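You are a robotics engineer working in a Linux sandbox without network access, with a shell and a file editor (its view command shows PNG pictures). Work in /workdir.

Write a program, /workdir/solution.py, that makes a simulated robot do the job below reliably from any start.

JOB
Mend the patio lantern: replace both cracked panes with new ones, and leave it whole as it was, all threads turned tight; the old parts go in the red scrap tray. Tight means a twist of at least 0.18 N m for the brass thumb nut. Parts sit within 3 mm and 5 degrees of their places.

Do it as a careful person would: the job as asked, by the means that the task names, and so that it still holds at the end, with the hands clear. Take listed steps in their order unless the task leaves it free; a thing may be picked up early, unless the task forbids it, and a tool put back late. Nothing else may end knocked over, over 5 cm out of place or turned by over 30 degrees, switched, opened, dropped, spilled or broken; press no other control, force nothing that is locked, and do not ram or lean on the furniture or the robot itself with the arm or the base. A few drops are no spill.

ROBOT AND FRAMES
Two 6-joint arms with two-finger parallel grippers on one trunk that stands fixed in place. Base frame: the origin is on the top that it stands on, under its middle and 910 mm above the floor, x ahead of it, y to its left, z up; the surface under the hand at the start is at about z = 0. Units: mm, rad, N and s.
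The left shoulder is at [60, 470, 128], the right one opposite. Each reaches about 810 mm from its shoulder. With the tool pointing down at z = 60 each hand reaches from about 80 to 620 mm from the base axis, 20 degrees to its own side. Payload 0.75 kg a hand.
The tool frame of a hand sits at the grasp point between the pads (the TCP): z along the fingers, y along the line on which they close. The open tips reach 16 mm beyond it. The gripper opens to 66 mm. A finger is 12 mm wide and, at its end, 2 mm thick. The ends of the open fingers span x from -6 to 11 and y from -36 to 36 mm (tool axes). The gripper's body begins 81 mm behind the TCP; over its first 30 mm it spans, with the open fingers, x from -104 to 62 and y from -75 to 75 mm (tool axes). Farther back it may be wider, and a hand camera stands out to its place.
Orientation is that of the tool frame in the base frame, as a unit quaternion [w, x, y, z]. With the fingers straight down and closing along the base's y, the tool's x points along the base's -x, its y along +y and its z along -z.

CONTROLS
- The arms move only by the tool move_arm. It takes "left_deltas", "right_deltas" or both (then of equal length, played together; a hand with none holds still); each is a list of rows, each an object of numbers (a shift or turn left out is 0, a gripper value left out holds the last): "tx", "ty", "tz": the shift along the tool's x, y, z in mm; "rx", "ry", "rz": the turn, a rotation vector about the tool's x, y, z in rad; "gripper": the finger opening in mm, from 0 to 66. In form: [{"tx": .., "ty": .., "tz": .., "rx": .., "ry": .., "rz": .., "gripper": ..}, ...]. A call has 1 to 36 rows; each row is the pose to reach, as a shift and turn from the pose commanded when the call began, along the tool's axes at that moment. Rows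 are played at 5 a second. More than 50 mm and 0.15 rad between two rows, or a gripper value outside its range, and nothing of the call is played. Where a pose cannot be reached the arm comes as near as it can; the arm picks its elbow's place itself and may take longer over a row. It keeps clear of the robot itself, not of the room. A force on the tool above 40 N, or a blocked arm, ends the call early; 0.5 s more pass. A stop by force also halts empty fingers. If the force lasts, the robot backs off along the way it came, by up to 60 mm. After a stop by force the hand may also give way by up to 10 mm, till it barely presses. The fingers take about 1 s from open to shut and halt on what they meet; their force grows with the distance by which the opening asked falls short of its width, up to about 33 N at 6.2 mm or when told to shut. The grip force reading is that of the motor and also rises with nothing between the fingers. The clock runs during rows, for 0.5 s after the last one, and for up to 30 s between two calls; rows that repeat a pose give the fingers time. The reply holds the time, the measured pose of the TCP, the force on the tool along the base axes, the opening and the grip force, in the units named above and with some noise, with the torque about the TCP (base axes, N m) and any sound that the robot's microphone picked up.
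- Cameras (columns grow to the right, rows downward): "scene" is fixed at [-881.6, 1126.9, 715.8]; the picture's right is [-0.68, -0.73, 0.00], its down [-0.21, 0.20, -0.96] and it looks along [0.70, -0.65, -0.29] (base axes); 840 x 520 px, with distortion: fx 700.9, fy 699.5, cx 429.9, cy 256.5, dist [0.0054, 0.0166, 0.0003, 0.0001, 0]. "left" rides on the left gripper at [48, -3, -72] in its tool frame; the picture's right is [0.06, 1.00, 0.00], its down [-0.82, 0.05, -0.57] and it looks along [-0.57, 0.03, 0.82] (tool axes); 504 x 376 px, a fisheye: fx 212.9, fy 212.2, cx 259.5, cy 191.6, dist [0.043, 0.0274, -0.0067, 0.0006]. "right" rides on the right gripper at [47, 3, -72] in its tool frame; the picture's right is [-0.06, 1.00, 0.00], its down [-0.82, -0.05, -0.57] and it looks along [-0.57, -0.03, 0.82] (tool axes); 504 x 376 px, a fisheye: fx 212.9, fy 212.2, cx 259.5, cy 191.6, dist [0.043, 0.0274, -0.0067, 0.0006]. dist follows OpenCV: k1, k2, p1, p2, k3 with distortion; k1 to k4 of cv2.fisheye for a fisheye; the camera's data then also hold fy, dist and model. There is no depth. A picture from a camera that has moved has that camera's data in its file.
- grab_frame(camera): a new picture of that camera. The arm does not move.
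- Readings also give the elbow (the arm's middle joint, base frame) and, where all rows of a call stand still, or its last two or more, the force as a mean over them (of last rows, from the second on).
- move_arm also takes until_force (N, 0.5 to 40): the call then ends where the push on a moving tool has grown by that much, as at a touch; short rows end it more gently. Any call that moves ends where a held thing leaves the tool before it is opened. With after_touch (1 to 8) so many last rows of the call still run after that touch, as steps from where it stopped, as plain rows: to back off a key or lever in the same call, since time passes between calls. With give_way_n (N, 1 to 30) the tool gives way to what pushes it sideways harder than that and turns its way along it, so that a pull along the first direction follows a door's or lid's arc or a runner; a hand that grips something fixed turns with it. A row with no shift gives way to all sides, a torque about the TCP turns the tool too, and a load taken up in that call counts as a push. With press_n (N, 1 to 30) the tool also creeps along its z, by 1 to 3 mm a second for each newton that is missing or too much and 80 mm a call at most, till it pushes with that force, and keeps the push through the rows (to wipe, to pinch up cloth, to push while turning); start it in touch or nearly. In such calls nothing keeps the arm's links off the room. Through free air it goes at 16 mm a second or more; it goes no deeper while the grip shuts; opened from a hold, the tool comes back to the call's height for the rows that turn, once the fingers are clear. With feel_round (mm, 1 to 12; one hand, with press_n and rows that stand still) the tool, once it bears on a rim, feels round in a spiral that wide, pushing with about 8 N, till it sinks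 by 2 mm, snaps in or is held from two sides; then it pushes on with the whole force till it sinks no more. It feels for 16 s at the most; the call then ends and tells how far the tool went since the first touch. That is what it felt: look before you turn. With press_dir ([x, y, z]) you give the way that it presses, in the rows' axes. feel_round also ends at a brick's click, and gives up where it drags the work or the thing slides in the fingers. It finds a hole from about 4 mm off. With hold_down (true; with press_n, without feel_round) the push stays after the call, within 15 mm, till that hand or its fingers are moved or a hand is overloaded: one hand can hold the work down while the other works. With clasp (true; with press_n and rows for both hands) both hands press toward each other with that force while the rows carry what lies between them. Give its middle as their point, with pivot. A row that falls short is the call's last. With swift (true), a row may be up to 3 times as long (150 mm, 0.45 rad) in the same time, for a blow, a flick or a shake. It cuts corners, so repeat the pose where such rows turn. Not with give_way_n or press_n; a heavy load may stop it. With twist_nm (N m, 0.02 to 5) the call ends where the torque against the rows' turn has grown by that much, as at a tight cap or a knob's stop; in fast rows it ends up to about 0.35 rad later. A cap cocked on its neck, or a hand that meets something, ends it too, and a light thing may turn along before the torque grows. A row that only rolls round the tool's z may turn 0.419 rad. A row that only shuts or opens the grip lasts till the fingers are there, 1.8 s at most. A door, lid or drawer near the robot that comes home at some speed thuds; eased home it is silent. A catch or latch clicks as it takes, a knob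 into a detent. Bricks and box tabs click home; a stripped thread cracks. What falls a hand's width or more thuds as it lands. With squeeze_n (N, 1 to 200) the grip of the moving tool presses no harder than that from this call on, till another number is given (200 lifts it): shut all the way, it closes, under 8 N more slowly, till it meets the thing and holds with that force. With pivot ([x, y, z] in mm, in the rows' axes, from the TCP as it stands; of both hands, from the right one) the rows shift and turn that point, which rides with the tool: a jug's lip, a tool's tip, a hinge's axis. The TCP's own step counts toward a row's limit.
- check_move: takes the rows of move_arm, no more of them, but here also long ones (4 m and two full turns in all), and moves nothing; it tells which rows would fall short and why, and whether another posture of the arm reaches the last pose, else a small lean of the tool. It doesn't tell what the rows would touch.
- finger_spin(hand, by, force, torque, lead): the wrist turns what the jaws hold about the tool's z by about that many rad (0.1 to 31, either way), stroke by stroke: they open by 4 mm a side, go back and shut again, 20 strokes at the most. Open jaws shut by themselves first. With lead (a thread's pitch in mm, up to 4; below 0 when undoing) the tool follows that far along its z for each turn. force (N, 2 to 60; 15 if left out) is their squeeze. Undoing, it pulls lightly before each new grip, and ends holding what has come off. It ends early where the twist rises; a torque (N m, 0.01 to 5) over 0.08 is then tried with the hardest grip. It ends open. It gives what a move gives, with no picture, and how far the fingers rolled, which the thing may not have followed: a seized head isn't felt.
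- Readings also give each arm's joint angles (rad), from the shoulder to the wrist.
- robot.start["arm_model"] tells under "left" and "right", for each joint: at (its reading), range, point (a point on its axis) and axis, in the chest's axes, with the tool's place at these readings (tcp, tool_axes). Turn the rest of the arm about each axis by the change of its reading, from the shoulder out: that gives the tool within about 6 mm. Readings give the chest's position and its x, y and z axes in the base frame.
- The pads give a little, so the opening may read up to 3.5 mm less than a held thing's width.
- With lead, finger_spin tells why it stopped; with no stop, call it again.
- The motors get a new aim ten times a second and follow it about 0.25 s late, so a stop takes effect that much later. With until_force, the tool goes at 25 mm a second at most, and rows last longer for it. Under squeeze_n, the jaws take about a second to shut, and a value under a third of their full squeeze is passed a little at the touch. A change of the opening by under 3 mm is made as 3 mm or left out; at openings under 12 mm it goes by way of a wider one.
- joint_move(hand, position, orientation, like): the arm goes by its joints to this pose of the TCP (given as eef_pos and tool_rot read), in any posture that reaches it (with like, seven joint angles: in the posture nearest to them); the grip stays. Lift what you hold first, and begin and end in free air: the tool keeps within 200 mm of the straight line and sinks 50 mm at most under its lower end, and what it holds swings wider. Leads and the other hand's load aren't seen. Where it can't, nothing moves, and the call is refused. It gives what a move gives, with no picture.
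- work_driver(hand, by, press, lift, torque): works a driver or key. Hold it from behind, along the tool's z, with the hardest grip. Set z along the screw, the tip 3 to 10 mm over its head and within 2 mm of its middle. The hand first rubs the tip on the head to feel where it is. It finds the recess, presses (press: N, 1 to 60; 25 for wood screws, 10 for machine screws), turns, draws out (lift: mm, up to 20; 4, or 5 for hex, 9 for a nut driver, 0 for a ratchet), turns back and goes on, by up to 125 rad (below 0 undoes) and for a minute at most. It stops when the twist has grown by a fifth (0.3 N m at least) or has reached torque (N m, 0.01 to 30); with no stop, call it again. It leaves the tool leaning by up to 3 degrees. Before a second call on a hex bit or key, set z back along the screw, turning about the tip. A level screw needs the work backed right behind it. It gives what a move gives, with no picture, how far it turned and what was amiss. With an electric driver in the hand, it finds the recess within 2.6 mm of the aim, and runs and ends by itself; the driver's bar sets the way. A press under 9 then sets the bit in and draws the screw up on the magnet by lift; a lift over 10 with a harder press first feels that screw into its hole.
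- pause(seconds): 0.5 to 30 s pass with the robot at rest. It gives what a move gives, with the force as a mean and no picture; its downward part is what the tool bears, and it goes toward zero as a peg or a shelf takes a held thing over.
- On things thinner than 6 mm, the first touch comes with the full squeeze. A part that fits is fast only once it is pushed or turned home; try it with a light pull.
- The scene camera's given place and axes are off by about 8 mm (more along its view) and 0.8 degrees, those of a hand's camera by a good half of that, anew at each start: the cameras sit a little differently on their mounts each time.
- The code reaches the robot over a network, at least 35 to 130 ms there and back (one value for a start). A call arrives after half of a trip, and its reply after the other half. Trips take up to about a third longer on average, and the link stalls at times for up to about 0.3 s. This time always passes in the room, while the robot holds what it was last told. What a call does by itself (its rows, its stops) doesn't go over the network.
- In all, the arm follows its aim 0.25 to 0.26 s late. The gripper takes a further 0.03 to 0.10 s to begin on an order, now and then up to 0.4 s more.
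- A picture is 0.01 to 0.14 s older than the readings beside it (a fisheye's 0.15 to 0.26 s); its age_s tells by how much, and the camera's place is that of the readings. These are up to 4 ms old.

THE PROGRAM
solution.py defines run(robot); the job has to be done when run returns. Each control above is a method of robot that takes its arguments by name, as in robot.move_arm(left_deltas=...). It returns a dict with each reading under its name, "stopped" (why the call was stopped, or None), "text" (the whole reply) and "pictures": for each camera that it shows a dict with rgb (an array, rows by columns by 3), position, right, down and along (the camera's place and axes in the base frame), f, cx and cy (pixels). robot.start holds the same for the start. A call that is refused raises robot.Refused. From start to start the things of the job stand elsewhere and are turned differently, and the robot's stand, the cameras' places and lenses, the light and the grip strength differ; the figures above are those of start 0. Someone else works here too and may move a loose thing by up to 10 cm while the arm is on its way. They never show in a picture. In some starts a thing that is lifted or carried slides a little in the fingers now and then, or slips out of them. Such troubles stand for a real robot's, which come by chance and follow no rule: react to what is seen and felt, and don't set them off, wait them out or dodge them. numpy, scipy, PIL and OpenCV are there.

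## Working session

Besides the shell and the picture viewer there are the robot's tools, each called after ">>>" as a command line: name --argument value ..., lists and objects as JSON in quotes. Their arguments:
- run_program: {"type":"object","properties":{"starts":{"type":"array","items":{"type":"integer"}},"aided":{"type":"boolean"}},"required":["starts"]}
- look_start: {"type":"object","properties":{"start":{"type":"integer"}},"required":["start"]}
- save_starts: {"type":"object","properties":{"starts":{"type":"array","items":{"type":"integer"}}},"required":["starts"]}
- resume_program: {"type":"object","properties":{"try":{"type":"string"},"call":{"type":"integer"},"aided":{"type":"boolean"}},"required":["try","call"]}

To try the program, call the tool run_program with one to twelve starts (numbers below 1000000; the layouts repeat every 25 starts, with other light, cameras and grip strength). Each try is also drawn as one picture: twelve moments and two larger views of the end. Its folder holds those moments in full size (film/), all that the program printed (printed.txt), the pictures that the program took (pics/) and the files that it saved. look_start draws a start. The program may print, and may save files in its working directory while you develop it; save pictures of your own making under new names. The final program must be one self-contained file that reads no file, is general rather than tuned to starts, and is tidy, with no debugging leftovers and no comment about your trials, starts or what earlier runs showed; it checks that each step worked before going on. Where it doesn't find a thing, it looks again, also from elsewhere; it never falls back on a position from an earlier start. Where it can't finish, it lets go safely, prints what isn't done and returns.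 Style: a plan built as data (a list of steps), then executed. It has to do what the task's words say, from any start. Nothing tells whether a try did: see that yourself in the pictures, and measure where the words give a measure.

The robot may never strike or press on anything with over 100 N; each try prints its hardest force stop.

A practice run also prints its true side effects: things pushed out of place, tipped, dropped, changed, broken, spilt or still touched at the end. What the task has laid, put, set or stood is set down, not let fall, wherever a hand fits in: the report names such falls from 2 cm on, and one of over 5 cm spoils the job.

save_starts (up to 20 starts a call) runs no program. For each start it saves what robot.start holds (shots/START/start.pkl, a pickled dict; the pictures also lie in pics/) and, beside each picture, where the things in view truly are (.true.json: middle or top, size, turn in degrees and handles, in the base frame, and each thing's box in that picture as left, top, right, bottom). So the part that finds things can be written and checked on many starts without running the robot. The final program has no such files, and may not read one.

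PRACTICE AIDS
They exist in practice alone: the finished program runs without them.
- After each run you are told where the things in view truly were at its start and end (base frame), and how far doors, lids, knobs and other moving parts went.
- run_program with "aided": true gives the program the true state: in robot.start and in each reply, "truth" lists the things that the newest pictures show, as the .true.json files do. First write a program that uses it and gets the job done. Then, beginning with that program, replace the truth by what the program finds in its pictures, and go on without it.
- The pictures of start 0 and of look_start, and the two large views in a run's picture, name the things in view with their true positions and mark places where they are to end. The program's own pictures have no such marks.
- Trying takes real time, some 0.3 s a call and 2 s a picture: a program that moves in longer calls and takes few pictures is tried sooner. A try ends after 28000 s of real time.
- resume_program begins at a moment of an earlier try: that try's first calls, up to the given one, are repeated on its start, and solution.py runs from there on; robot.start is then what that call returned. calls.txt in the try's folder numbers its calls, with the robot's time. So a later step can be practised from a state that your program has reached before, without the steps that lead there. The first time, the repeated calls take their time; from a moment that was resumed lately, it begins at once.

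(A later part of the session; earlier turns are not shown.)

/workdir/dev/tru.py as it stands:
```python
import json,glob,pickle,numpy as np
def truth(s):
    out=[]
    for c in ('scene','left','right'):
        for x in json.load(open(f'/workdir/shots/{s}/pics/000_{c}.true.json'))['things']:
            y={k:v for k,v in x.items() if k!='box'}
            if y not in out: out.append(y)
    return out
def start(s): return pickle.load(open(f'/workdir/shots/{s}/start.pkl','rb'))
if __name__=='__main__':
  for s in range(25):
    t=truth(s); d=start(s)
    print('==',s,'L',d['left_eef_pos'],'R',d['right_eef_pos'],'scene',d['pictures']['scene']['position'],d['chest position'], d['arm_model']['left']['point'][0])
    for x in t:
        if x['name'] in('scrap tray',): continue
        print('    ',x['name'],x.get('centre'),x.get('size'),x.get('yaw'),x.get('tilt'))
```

View /workdir/dev/sc0.png

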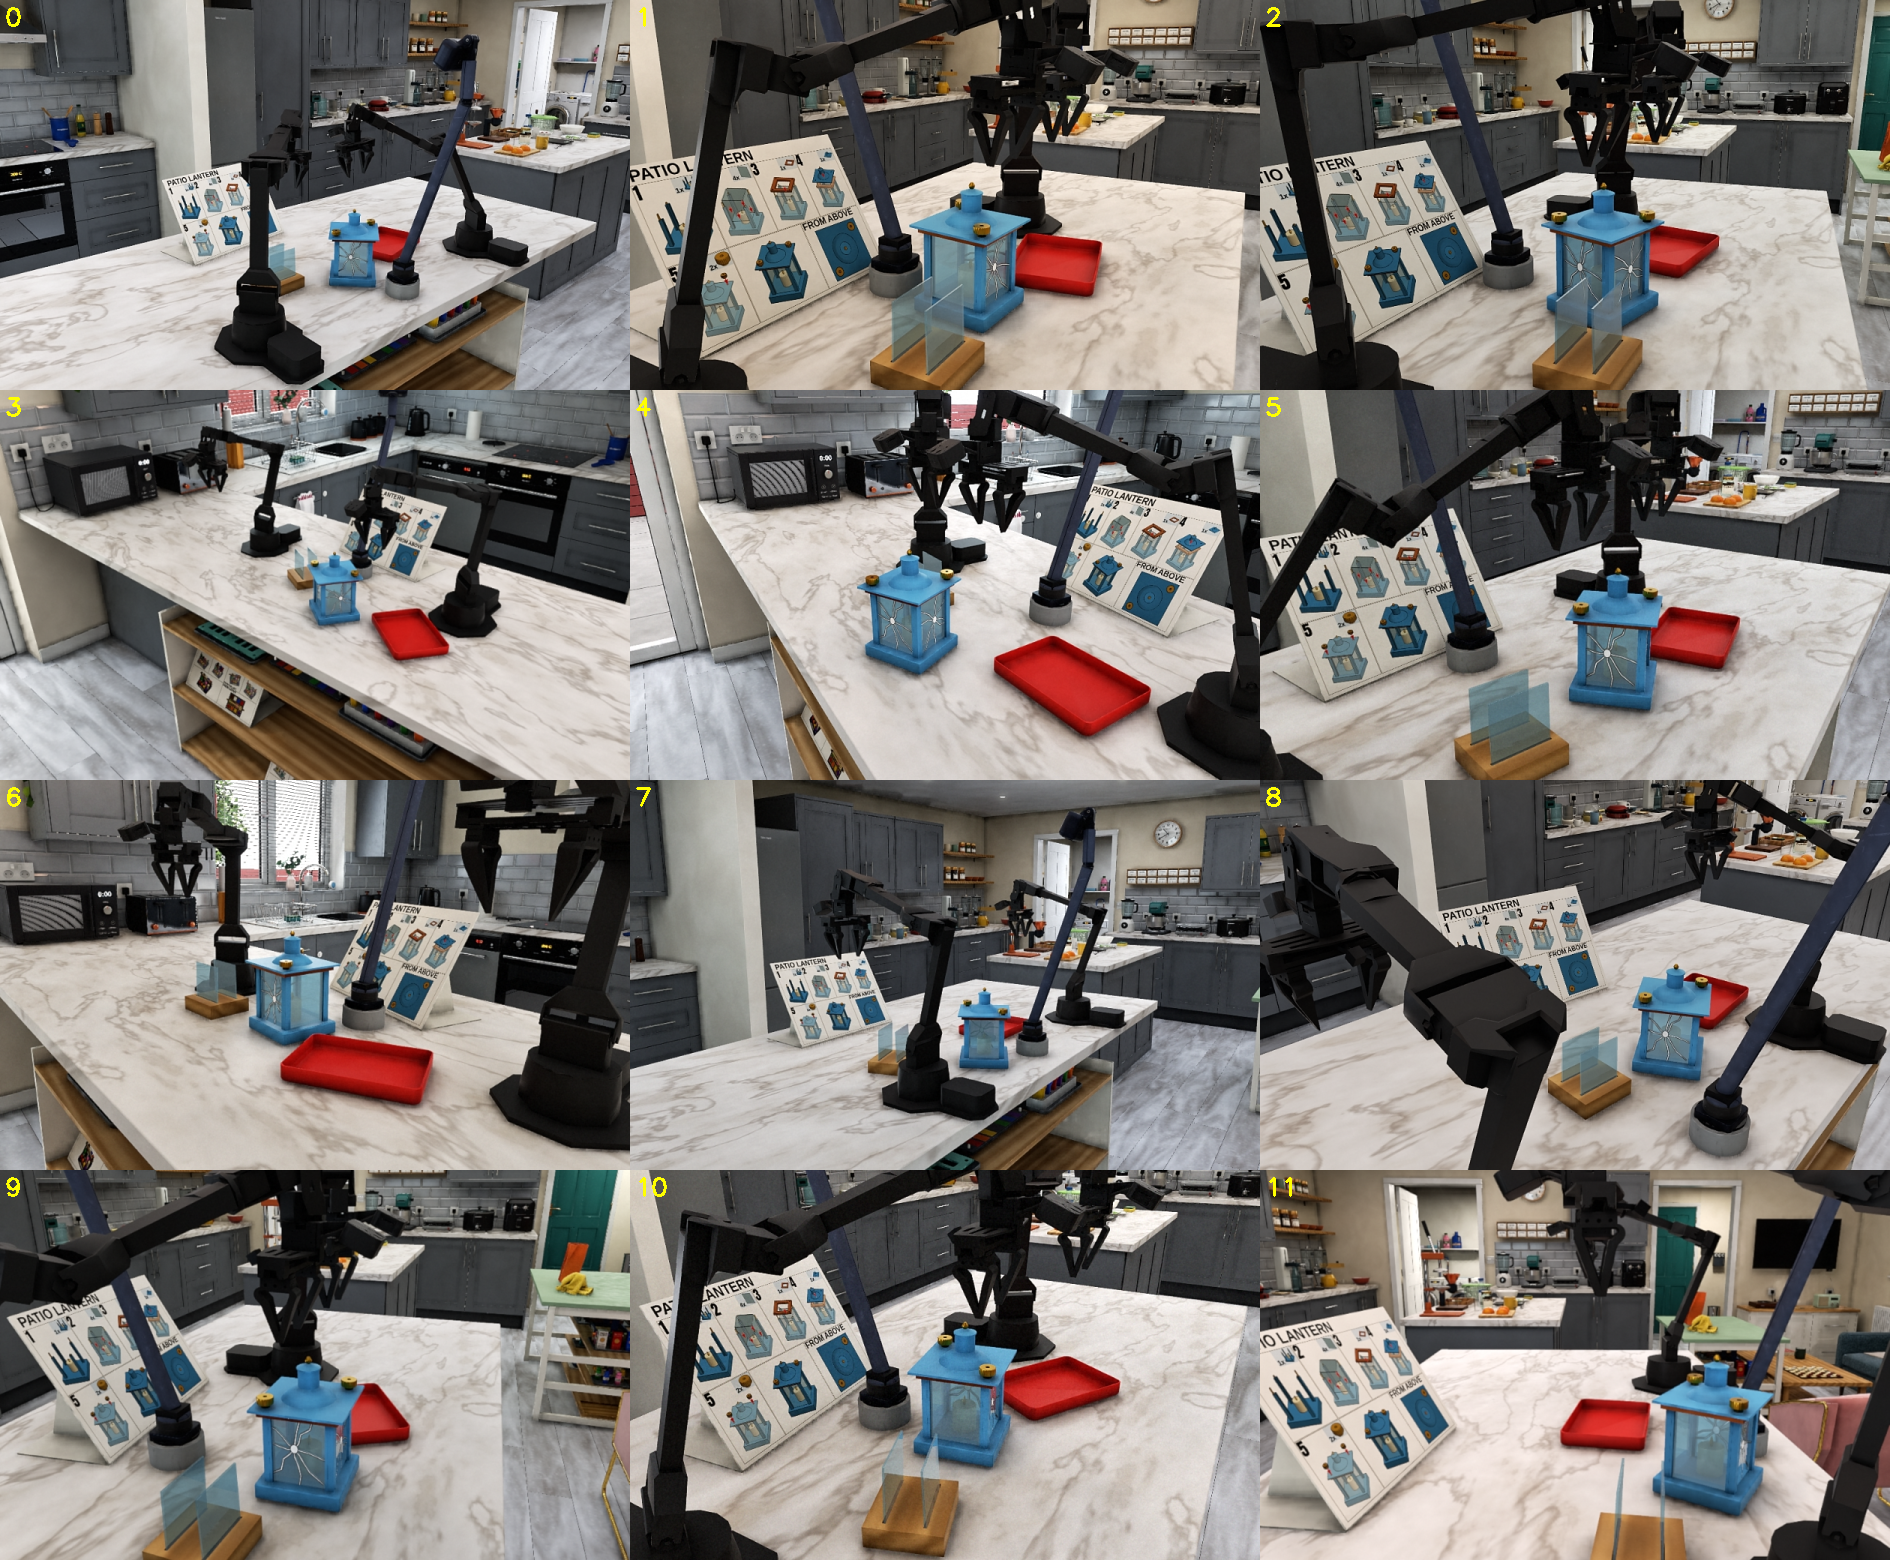

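```bash
cd /workdir; python3 - <<'E'
import sys; sys.path.insert(0,'dev')
from tru import *
for s in range(25):
    t=truth(s); d=start(s)
    g=lambda n:[x for x in t if x['name']==n]
    L=g('patio lantern')[0]; c=np.array(L['centre'][:2]); a=np.radians(L['yaw']); R=np.array([[np.cos(a),-np.sin(a)],[np.sin(a),np.cos(a)]])
    loc=lambda x: tuple(int(v) for v in np.round(R.T@(np.array(x['centre'][:2])-c)))
    f=lambda n:[(int(x['centre'][0]),int(x['centre'][1]),int(x['yaw'])) for x in g(n)]
    print(s,'lan',f('patio lantern'),'blk',f('pane block'),'tray',f('red scrap tray'),'leaf',f('leaflet'),'crk',[loc(x) for x in g('cracked pane')],'nuts',[loc(x) for x in g('brass thumb nut')], set(tuple(x['size']) for x in t if x['name'] in ('patio lantern','lantern pane','lantern roof'))-{(93.,3.,113.),(140.,140.,170.),(148.,148.,72.)}, set(x['name'] for x in t)-{'patio lantern','lantern pane','lantern roof','lantern frame','brass thumb nut','cracked pane','pane block','red scrap tray','scrap tray','leaflet'})
    print('      L',d['left_eef_pos'],d['left_tool_rot'],'R',d['right_eef_pos'],d['right_tool_rot'],d['pictures']['scene']['position'],d['pictures']['left']['f'],d['pictures']['left']['rgb'].shape,d['pictures']['scene']['f'])
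E
```

```text
0 lan [(167, 38, -136)] blk [(269, 254, -89)] tray [(267, -231, -76)] leaf [(685, 174, -82)] crk [(0, -50)] nuts [(-52, -53), (52, 53)] set() set()
      L [301.0, 187.4, 304.0] [-0.003, 0.0, 1.0, 0.004] R [279.4, -79.3, 303.6] [-0.003, -0.001, 1.0, -0.005] [-881.6 1126.9  715.8] 212.9 (376, 504, 3) 700.9
1 lan [(159, -4, 84)] blk [(201, -208, 88)] tray [(235, 238, 100)] leaf [] crk [(0, -50), (50, 0)] nuts [(-52, -53), (53, 53)] set() set()
      L [264.4, 119.9, 304.3] [-0.003, 0.001, 1.0, 0.004] R [266.2, -116.0, 303.7] [-0.004, -0.001, 1.0, -0.005] [ 541.1 -763.8  432. ] 212.9 (376, 504, 3) 700.9
2 lan [(219, -54, -19)] blk [(272, -252, 87)] tray [(257, 259, 79)] leaf [] crk [(0, -50), (51, 0)] nuts [(-52, -52), (53, 53)] set() set()
      L [281.6, 70.7, 303.3] [-0.004, 0.001, 1.0, 0.004] R [277.4, -221.0, 304.8] [-0.003, 0.0, 1.0, -0.004] [ 506.  -852.7  401.2] 212.9 (376, 504, 3) 700.9
3 lan [(299, 124, 56)] blk [] tray [(258, 392, 54)] leaf [] crk [(0, -50), (50, 0)] nuts [(-53, -52), (53, 52)] set() set()
      L [305.9, 286.3, 304.8] [-0.003, 0.0, 1.0, 0.003] R [300.6, -469.9, 326.6] [-0.003, -0.003, 1.0, -0.001] [1470.6 1110.3  868. ] 212.9 (376, 504, 3) 700.9
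4 lan [(358, -36, 115)] blk [(213, -245, 90)] tray [(177, 232, 92)] leaf [] crk [(0, -50), (50, 0)] nuts [(-53, -52), (52, 53)] set() set()
      L [271.5, 102.9, 303.6] [-0.003, 0.001, 1.0, 0.005] R [269.5, -107.4, 303.4] [-0.003, 0.0, 1.0, -0.005] [758.4 736.1 509.3] 212.9 (376, 504, 3) 624.2
5 lan [(286, 75, 23)] blk [(280, -193, 74)] tray [(316, 352, 101)] leaf [] crk [(0, -50)] nuts [(-53, -53), (52, 53)] set() set()
      L [284.4, 211.6, 304.4] [-0.003, 0.0, 1.0, 0.004] R [285.5, -55.3, 302.4] [-0.003, 0.0, 1.0, -0.006] [ 716.1 -652.1  466.8] 212.9 (376, 504, 3) 697.3
6 lan [(159, -72, -4)] blk [(207, -312, 92)] tray [(206, 174, 117)] leaf [] crk [(-1, -50), (50, 0)] nuts [(-53, -52), (52, 53)] set() set()
      L [300.4, 469.8, 325.9] [-0.003, 0.003, 1.0, 0.001] R [312.8, -278.6, 304.9] [-0.003, 0.001, 1.0, -0.003] [775.5 684.  350.6] 212.9 (376, 504, 3) 611.1
7 lan [(76, 163, -59)] blk [(257, 359, -71)] tray [] leaf [] crk [(50, 0)] nuts [(-52, -54), (52, 53)] set() set()
      L [326.7, 458.4, 341.5] [-0.004, 0.001, 1.0, 0.002] R [300.9, -469.7, 326.5] [-0.003, -0.002, 1.0, 0.0] [-735.8 1452.5  516.5] 212.9 (376, 504, 3) 700.9
8 lan [(202, -149, -152)] blk [] tray [(289, -431, -85)] leaf [] crk [(1, -50)] nuts [(-53, -52), (53, 52)] set() set()
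      L [300.6, 470.6, 326.4] [-0.003, 0.001, 1.0, 0.001] R [256.1, -331.6, 367.5] [-0.001, 0.0, 1.0, -0.003] [-310.6  686.4  626.9] 212.9 (376, 504, 3) 700.9
9 lan [(259, -8, 1)] blk [(181, -215, 87)] tray [(268, 256, 119)] leaf [] crk [(0, -50), (50, 0)] nuts [(-52, -53), (52, 52)] set() set()
      L [274.0, 97.2, 303.2] [-0.003, 0.0, 1.0, 0.006] R [270.8, -104.8, 303.2] [-0.004, 0.0, 1.0, -0.006] [ 512.4 -729.9  485.5] 212.9 (376, 504, 3) 690.2
10 lan [(173, 4, 102)] blk [(215, -222, 110)] tray [(241, 268, 61)] leaf [] crk [(0, -50), (50, 1)] nuts [(-53, -52), (52, 53)] set() set()
      L [309.9, 172.4, 304.2] [-0.002, 0.0, 1.0, 0.004] R [270.6, -105.0, 303.4] [-0.003, -0.001, 1.0, -0.005] [ 561.9 -687.7  504.1] 212.9 (376, 504, 3) 700.9
11 lan [(106, 166, -124)] blk [(247, 373, -99)] tray [] leaf [] crk [(0, -50), (49, 1)] nuts [(-53, -52), (52, 53)] set() set()
      L [298.5, 330.3, 346.4] [-0.003, 0.0, 1.0, 0.003] R [300.4, -470.3, 326.2] [-0.004, -0.002, 1.0, -0.001] [326.5 916.4 380. ] 212.9 (376, 504, 3) 653.4
12 lan [(233, -57, 27)] blk [(231, -279, 71)] tray [(216, 200, 71)] leaf [] crk [(1, -50), (50, 1)] nuts [(-52, -52), (53, 53)] set() set()
      L [300.2, 469.7, 326.1] [-0.003, 0.0, 1.0, 0.001] R [305.8, -179.1, 304.7] [-0.002, 0.001, 1.0, -0.004] [923.7 659.2 475.2] 212.9 (376, 504, 3) 679.8
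13 lan [(192, -18, 59)] blk [(293, -218, 118)] tray [(303, 216, 91)] leaf [] crk [(0, -50), (50, 0)] nuts [(-52, -53), (52, 53)] set() set()
      L [271.9, 102.4, 303.5] [-0.002, 0.001, 1.0, 0.005] R [257.8, -133.7, 304.2] [-0.003, 0.0, 1.0, -0.004] [ 498.7 -752.7  418.1] 212.9 (376, 504, 3) 700.9
14 lan [(156, 52, -72)] blk [(243, 264, -68)] tray [(274, -200, -67)] leaf [] crk [(0, -49), (50, 1)] nuts [(-53, -52), (52, 54)] set() set()
      L [289.4, 204.4, 304.7] [-0.003, 0.001, 1.0, 0.004] R [284.4, -58.6, 302.6] [-0.003, 0.0, 1.0, -0.006] [-336.3  714.1  412. ] 212.9 (376, 504, 3) 700.9
15 lan [(287, 113, 91)] blk [] tray [(256, 338, 82)] leaf [] crk [(1, -50), (50, 0)] nuts [(-52, -53), (52, 53)] set() set()
      L [314.4, 276.3, 304.7] [-0.004, 0.0, 1.0, 0.003] R [300.6, -470.4, 326.1] [-0.003, 0.001, 1.0, -0.001] [1075.8  995.2  421.8] 212.9 (376, 504, 3) 700.9
16 lan [(198, -3, 64)] blk [(198, -244, 85)] tray [(188, 245, 90)] leaf [] crk [(0, -50), (50, 1)] nuts [(-52, -52), (52, 53)] set() set()
      L [310.6, 171.3, 304.5] [-0.003, 0.001, 1.0, 0.005] R [262.7, -123.1, 304.3] [-0.003, -0.001, 1.0, -0.004] [ 623.4 -628.3  491.3] 212.9 (376, 504, 3) 700.9
17 lan [(191, -31, 1)] blk [(258, -285, 101)] tray [(279, 214, 90)] leaf [] crk [(0, -50), (50, 1)] nuts [(-52, -52), (53, 53)] set() set()
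      L [277.1, 87.0, 303.9] [-0.003, 0.002, 1.0, 0.004] R [257.1, -134.3, 329.1] [-0.003, 0.0, 1.0, -0.005] [1023.7 -882.   405.5] 212.9 (376, 504, 3) 700.9
18 lan [(75, 234, -138)] blk [(253, 464, -88)] tray [] leaf [] crk [(-1, -50)] nuts [(-53, -53), (52, 53)] set() set()
      L [320.5, 453.3, 305.9] [-0.004, 0.0, 1.0, 0.0] R [300.7, -469.8, 325.9] [-0.004, -0.002, 1.0, -0.001] [-631.4 1005.7  576. ] 212.9 (376, 504, 3) 700.9
19 lan [(185, -18, 42)] blk [(235, -280, 63)] tray [(294, 260, 121)] leaf [] crk [(0, -50), (50, 1)] nuts [(-52, -52), (53, 53)] set() set()
      L [269.5, 107.5, 303.2] [-0.003, 0.001, 1.0, 0.006] R [311.8, -167.6, 304.0] [-0.004, 0.0, 1.0, -0.004] [756.2 697.6 540.6] 212.9 (376, 504, 3) 503.8
20 lan [(153, -75, 114)] blk [(183, -324, 82)] tray [(203, 217, 61)] leaf [] crk [(0, -50), (50, 0)] nuts [(-53, -53), (53, 52)] set() set()
      L [300.3, 470.3, 326.7] [-0.003, -0.001, 1.0, 0.001] R [300.2, -470.4, 325.6] [-0.005, 0.0, 1.0, 0.001] [  171.7 -1244.5   682.4] 212.9 (376, 504, 3) 700.9
21 lan [(226, 47, -173)] blk [(265, 270, -108)] tray [(295, -204, -58)] leaf [] crk [(1, -49), (50, 1)] nuts [(-52, -53), (53, 53)] set() set()
      L [301.1, 187.2, 304.4] [-0.003, 0.0, 1.0, 0.004] R [282.0, -69.2, 303.5] [-0.003, 0.0, 1.0, -0.005] [-309.3  542.7  533. ] 212.9 (376, 504, 3) 687.6
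22 lan [(220, -55, 92)] blk [(225, -339, 58)] tray [(220, 202, 57)] leaf [] crk [(0, -49), (50, 0)] nuts [(-53, -52), (53, 53)] set() set()
      L [281.3, 74.8, 303.2] [-0.003, 0.0, 1.0, 0.006] R [294.5, -196.7, 304.7] [-0.003, -0.001, 1.0, -0.004] [ 757.  1046.2  538.8] 212.9 (376, 504, 3) 700.9
23 lan [(229, 9, 74)] blk [(197, -214, 90)] tray [(264, 302, 79)] leaf [] crk [(0, -50), (50, 0)] nuts [(-53, -53), (53, 53)] set() set()
      L [264.2, 121.6, 304.3] [-0.002, 0.001, 1.0, 0.005] R [278.4, -80.9, 303.9] [-0.003, 0.0, 1.0, -0.005] [ 454.  -754.2  351.2] 212.9 (376, 504, 3) 700.9
24 lan [(219, -52, 67)] blk [(261, -283, 92)] tray [(225, 210, 113)] leaf [] crk [(0, -50), (50, 0)] nuts [(-52, -52), (53, 53)] set() set()
      L [276.9, 86.8, 304.0] [-0.003, 0.001, 1.0, 0.004] R [294.8, -196.8, 327.7] [-0.004, 0.0, 1.0, -0.004] [ 157.3 -845.6  602.3] 212.9 (376, 504, 3) 617.4
```

View /workdir/dev/sc1.png

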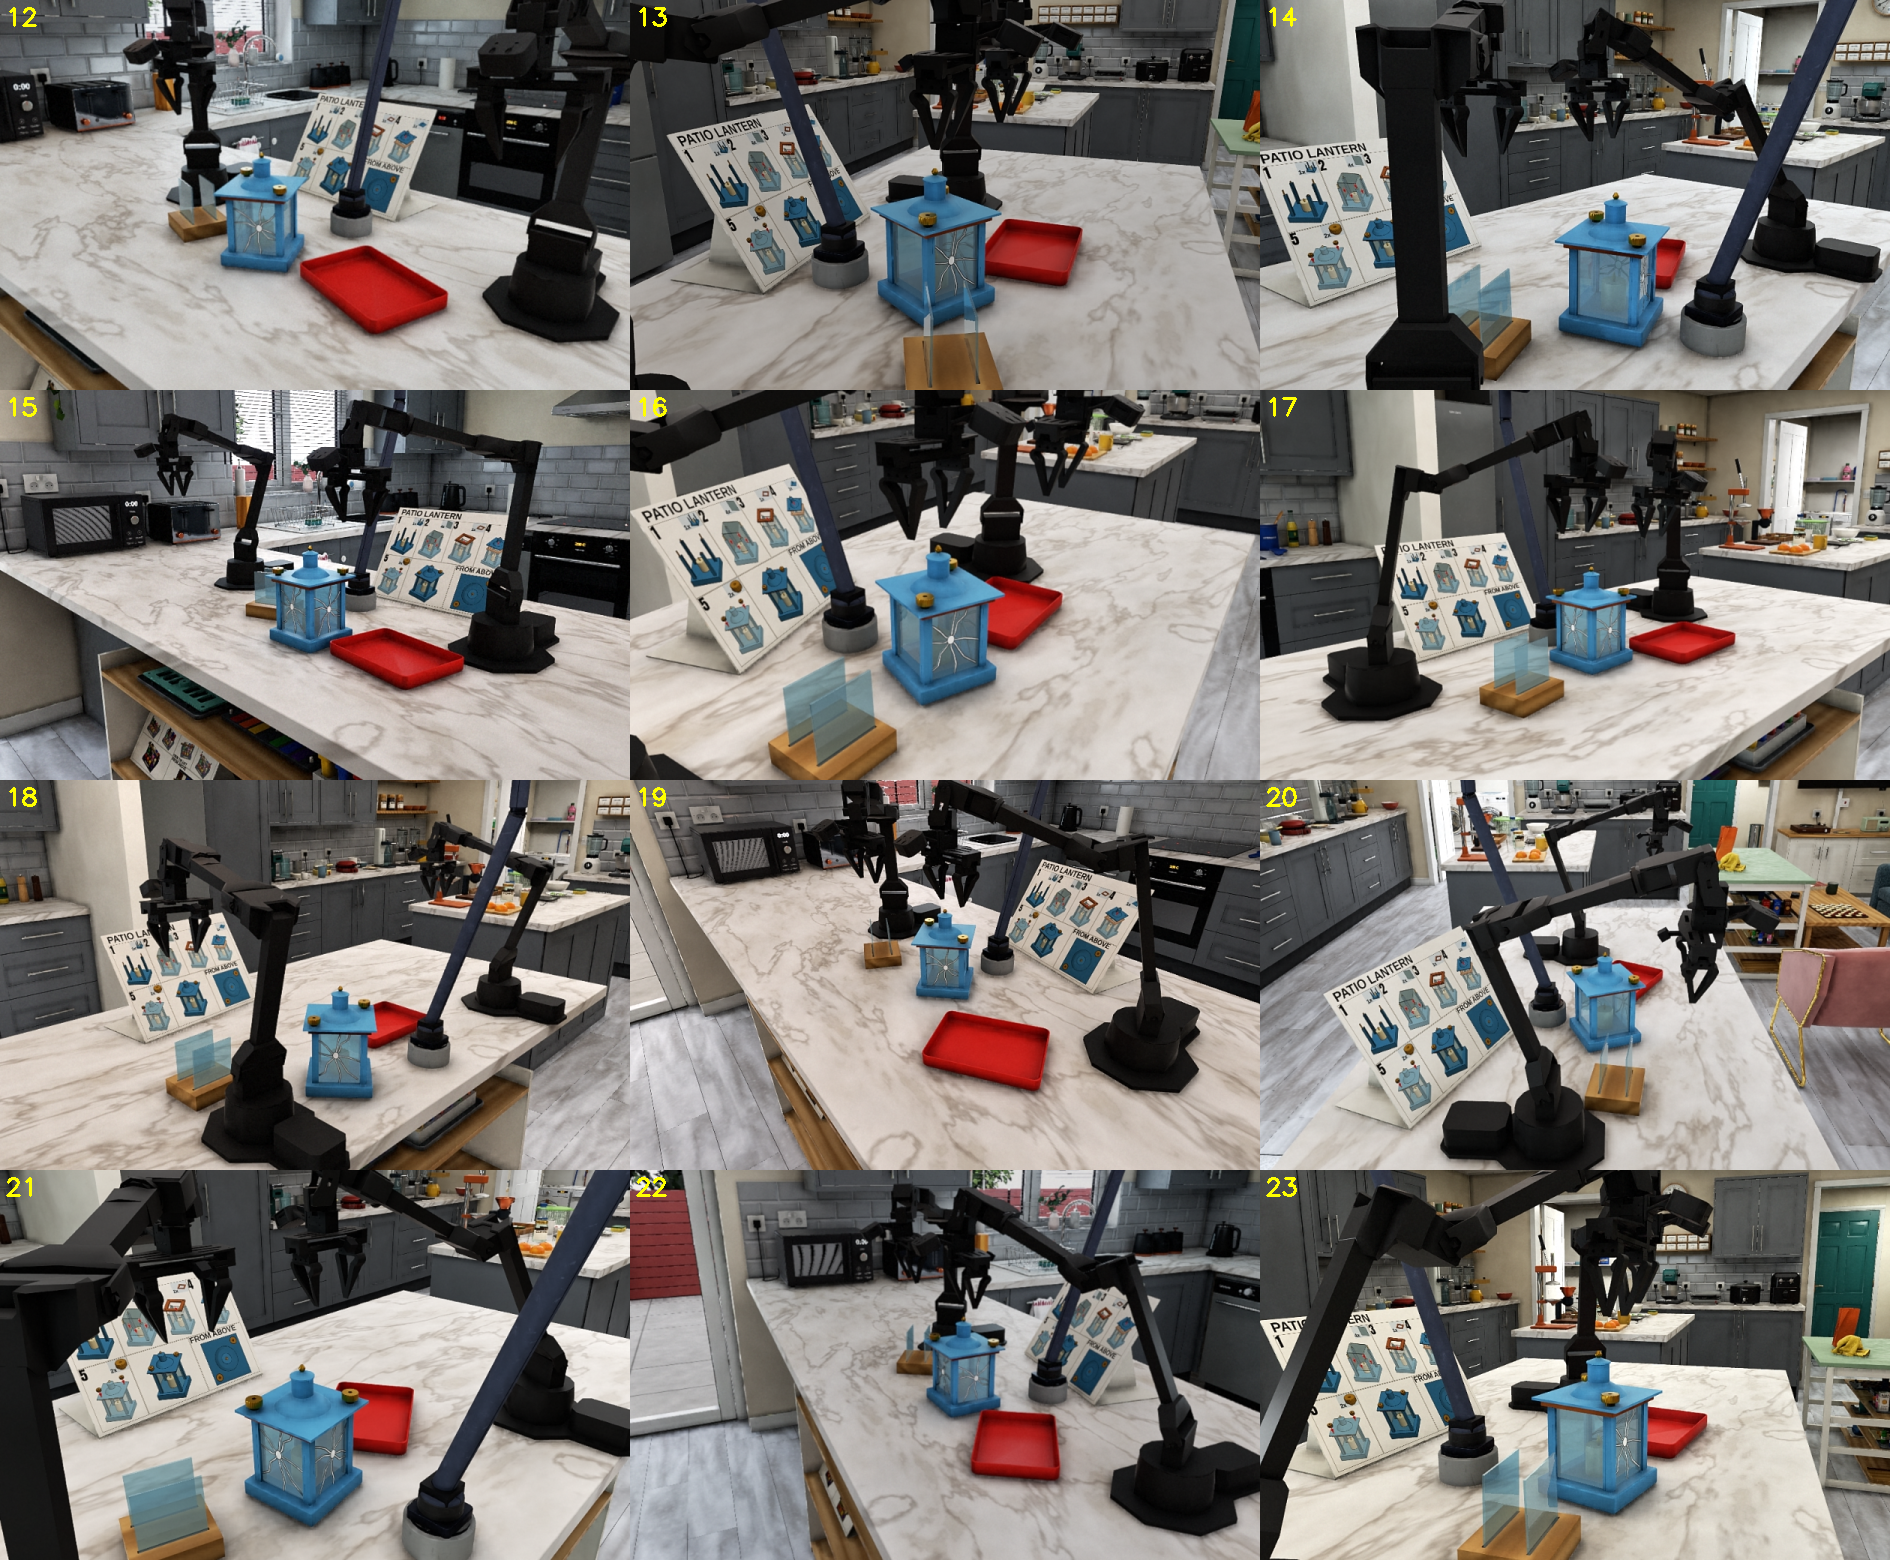

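```bash
cd /workdir; python3 -c "
import cv2,numpy as np
a=cv2.imread('shots/1/pics/000_scene.png')[170:480,0:330]; b=cv2.imread('shots/21/pics/000_scene.png')[230:520,140:560]
c=cv2.imread('shots/16/pics/000_scene.png')[90:520,0:600]
cv2.imwrite('dev/z1.png',np.hstack([cv2.resize(a,(960,900),interpolation=cv2.INTER_CUBIC),cv2.resize(b,(1300,900),interpolation=cv2.INTER_CUBIC)]))
cv2.imwrite('dev/z2.png',cv2.resize(c,None,fx=3,fy=3,interpolation=cv2.INTER_CUBIC))
"
```

```text
(no output)
```

View /workdir/dev/z1.png

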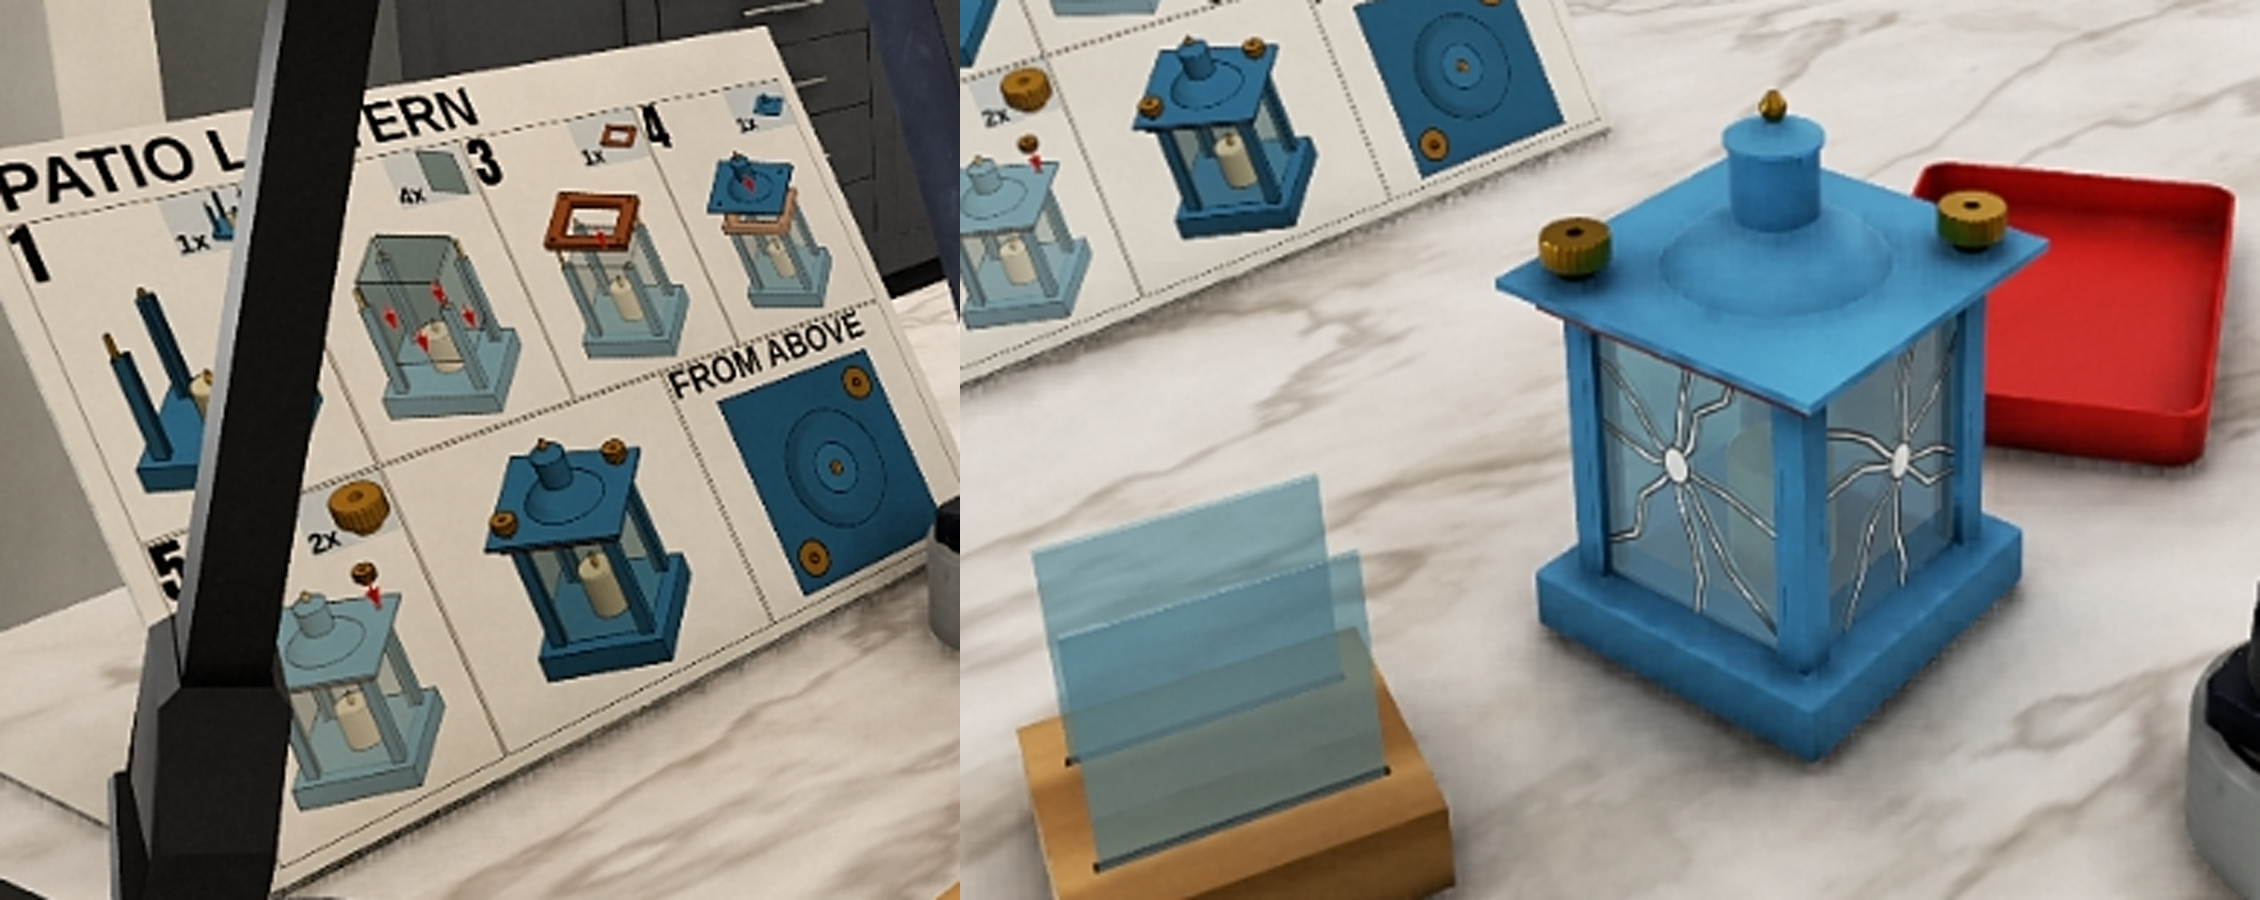

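View /workdir/dev/z2.png

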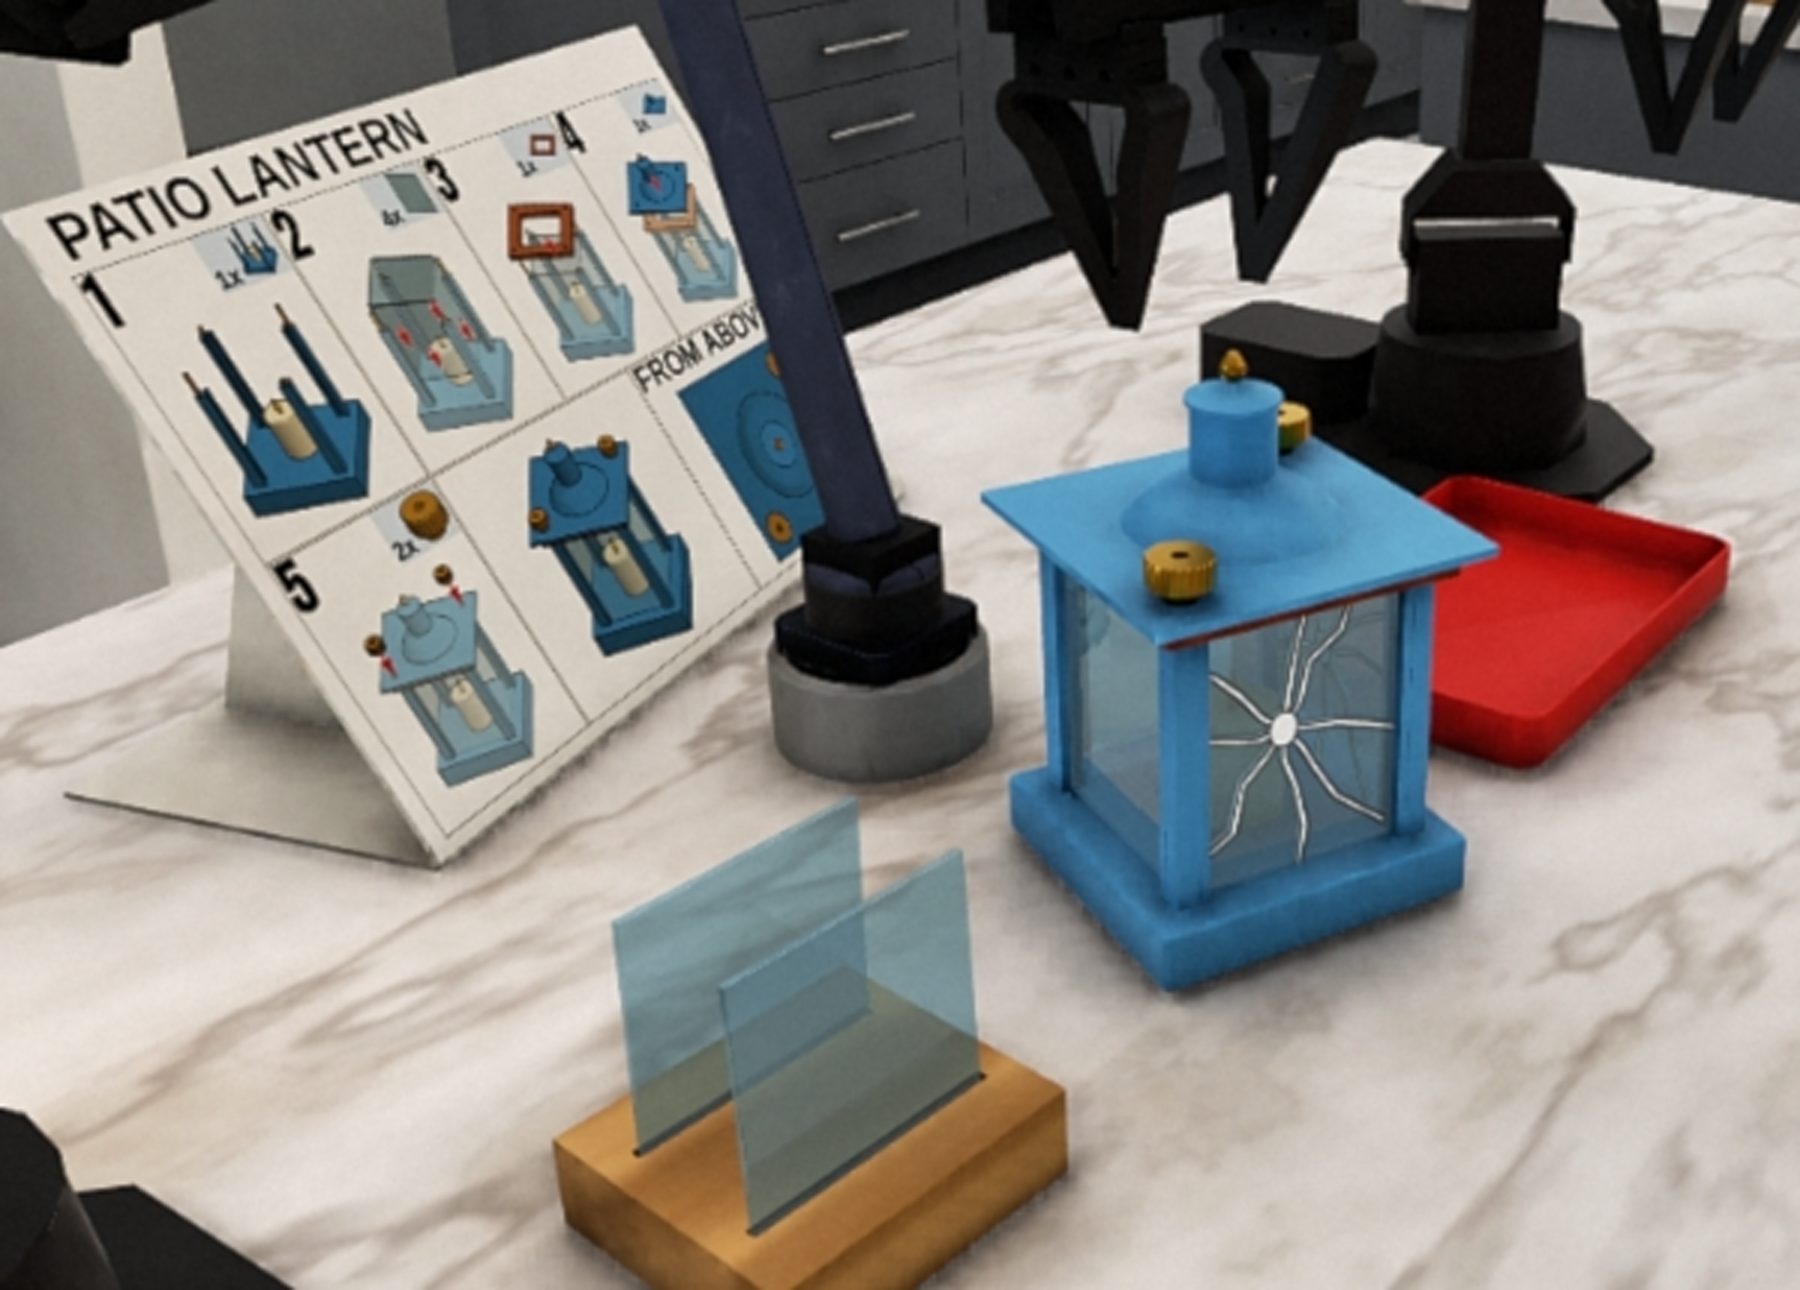

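```bash
cd /workdir; python3 - <<'E'
import sys; sys.path.insert(0,'dev')
from tru import *
for s in range(25):
    t=truth(s)
    g=lambda n:[x for x in t if x['name']==n]
    L=g('patio lantern')[0]; c=np.array(L['centre'][:2]); a=np.radians(L['yaw']); R=np.array([[np.cos(a),-np.sin(a)],[np.sin(a),np.cos(a)]])
    W=lambda p:c+R@np.array(p)
    out=[]
    for nm,sh in (('L',np.array([60,470])),('R',np.array([60,-470]))):
        d=lambda p:int(np.linalg.norm(np.array(p[:2])-sh))
        pn=[x for x in g('lantern pane') if x['centre'][2]<70]
        tr=g('red scrap tray')
        out.append(f"{nm} c{d(c)} nuts {d(W((52.5,52.5)))} {d(W((-52.5,-52.5)))} crk {d(W((0,-50)))} {d(W((50,0)))} new {[d(x['centre']) for x in pn]} tray {[d(x['centre']) for x in tr]}")
    print(f'{s:2d} {out[0]:70s} | {out[1]}')
E
cat > dev/base0.py <<'E'
import numpy as np, cv2, pickle, time
from scipy.spatial.transform import Rotation as Rot
def qmat(q): return Rot.from_quat([q[1],q[2],q[3],q[0]]).as_matrix()
def mquat(R):
    q=Rot.from_matrix(R).as_quat(); return [float(q[3]),float(q[0]),float(q[1]),float(q[2])]
def rv(v): return Rot.from_rotvec(v).as_matrix()
DOWN=np.diag([-1.,1,-1])
def down(yaw,pitch=0): return rv([0,0,yaw])@DOWN@rv([0,pitch,0])
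E
cat dev/base0.py > solution.py; cat >> solution.py <<'E'
def run(robot):
    s=robot.start
    print([m for m in dir(robot) if not m.startswith('_')])
    print(s.keys()); print(s.get('truth'))
    t=s['truth']; t=t['things'] if isinstance(t,dict) else t
    L=[x for x in t if x['name']=='patio lantern'][0]
    c=np.array(L['centre']); 
    log=[]
    h='right'
    cmd=[np.array(s[h+'_eef_pos']),qmat(s[h+'_tool_rot'])]
    def go(p,R,g=None):
        p=np.array(p,float)
        d=cmd[1].T@(p-cmd[0]); w=Rot.from_matrix(cmd[1].T@R).as_rotvec()
        n=int(max(np.linalg.norm(d)/30,np.linalg.norm(w)/0.12))+1
        rows=[dict(zip(['tx','ty','tz','rx','ry','rz'],map(float,np.r_[d,w]*(i+1)/n))) for i in range(n)]
        if g is not None:
            for r in rows: r['gripper']=g
        t0=time.time()
        r=robot.move_arm(**{h+'_deltas':rows}); cmd[:]=[p,R]
        print('GO',p,mquat(R),time.time()-t0,list(r['pictures'])); print(r['text'])
        f=robot.grab_frame(camera=h); print(f['text']); print(f.keys())
        log.append(f)
    go([c[0],c[1],330],down(0))
    go([c[0]+30,c[1]-100,290],down(0.8))
    go([c[0]+30,c[1]-100,240],down(1.2),30)
    go([c[0]+30,c[1]-100,240],down(1.2),0)
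    go([c[0]+60,c[1]-100,200],down(2.0,-0.3),66)
    print(robot.pause(seconds=1)['text'])
    print(robot.grab_frame(camera='scene').keys())
    pickle.dump(log,open('log.pkl','wb'))
E
```

```text
 0 L c445 nuts 517 373 crk 402 472 new [283, 319] tray [730]              | R c519 nuts 446 592 crk 548 478 new [746, 762] tray [316]
 1 L c484 nuts 419 551 crk 501 436 new [699, 686] tray [290]              | R c476 nuts 526 433 crk 484 526 new [309, 286] tray [729]
 2 L c547 nuts 540 564 crk 588 578 new [761, 743] tray [288]              | R c445 nuts 502 394 crk 395 449 new [322, 287] tray [755]
 3 L c420 nuts 353 489 crk 467 404 new [613, 580] tray [212]              | R c640 nuts 703 579 crk 631 689 new [372, 380] tray [884]
 4 L c587 nuts 532 646 crk 594 537 new [737, 725] tray [265]              | R c526 nuts 512 549 crk 570 553 new [287, 258] tray [711]
 5 L c455 nuts 413 504 crk 504 463 new [714, 684] tray [281]              | R c590 nuts 664 515 crk 556 626 new [364, 344] tray [860]
 6 L c550 nuts 517 592 crk 599 565 new [798, 792] tray [330]              | R c410 nuts 472 351 crk 360 421 new [235, 197] tray [660]
 7 L c307 nuts 336 294 crk 333 352 new [208, 244] tray []                 | R c633 nuts 621 653 crk 607 591 new [837, 865] tray []
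 8 L c635 nuts 700 571 crk 586 649 new [438, 466] tray [929]              | R c351 nuts 277 424 crk 383 313 new [555, 567] tray [232]
 9 L c517 nuts 493 551 crk 564 538 new [701, 690] tray [298]              | R c503 nuts 573 434 crk 457 525 new [293, 273] tray [755]
10 L c479 nuts 428 535 crk 483 429 new [706, 713] tray [271]              | R c487 nuts 516 467 crk 510 532 new [313, 271] tray [759]
11 L c307 nuts 381 233 crk 276 345 new [185, 235] tray []                 | R c637 nuts 566 709 crk 663 594 new [862, 865] tray []
12 L c554 nuts 496 616 crk 604 549 new [781, 754] tray [311]              | R c447 nuts 521 373 crk 417 486 new [268, 247] tray [687]
13 L c505 nuts 431 579 crk 542 472 new [721, 730] tray [351]              | R c470 nuts 536 408 crk 460 519 new [368, 318] tray [727]
14 L c428 nuts 479 385 crk 436 478 new [267, 285] tray [703]              | R c530 nuts 514 556 crk 508 487 new [741, 772] tray [344]
15 L c423 nuts 351 495 crk 451 381 new [604, 608] tray [236]              | R c625 nuts 657 600 crk 646 672 new [404, 368] tray [831]
16 L c492 nuts 418 566 crk 527 456 new [734, 719] tray [258]              | R c486 nuts 549 428 crk 481 536 new [277, 254] tray [726]
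17 L c517 nuts 483 560 crk 566 531 new [782, 779] tray [336]              | R c458 nuts 525 393 crk 410 475 new [293, 248] tray [718]
18 L c236 nuts 310 162 crk 199 270 new [163, 221] tray []                 | R c704 nuts 629 778 crk 741 670 new [946, 960] tray []
19 L c503 nuts 433 575 crk 548 482 new [787, 753] tray [314]              | R c468 nuts 541 396 crk 444 511 new [266, 252] tray [766]
20 L c552 nuts 518 594 crk 542 504 new [811, 795] tray [290]              | R c405 nuts 422 402 crk 437 446 new [205, 178] tray [701]
21 L c454 nuts 496 421 crk 406 444 new [262, 310] tray [713]              | R c542 nuts 474 613 crk 588 523 new [769, 767] tray [354]
22 L c548 nuts 485 614 crk 563 500 new [844, 807] tray [312]              | R c444 nuts 477 422 crk 466 491 new [221, 203] tray [690]
23 L c491 nuts 417 564 crk 522 451 new [703, 692] tray [264]              | R c507 nuts 559 462 crk 513 557 new [304, 279] tray [798]
24 L c545 nuts 471 619 crk 579 508 new [785, 774] tray [307]              | R c447 nuts 504 395 crk 448 497 new [295, 255] tray [699]
```

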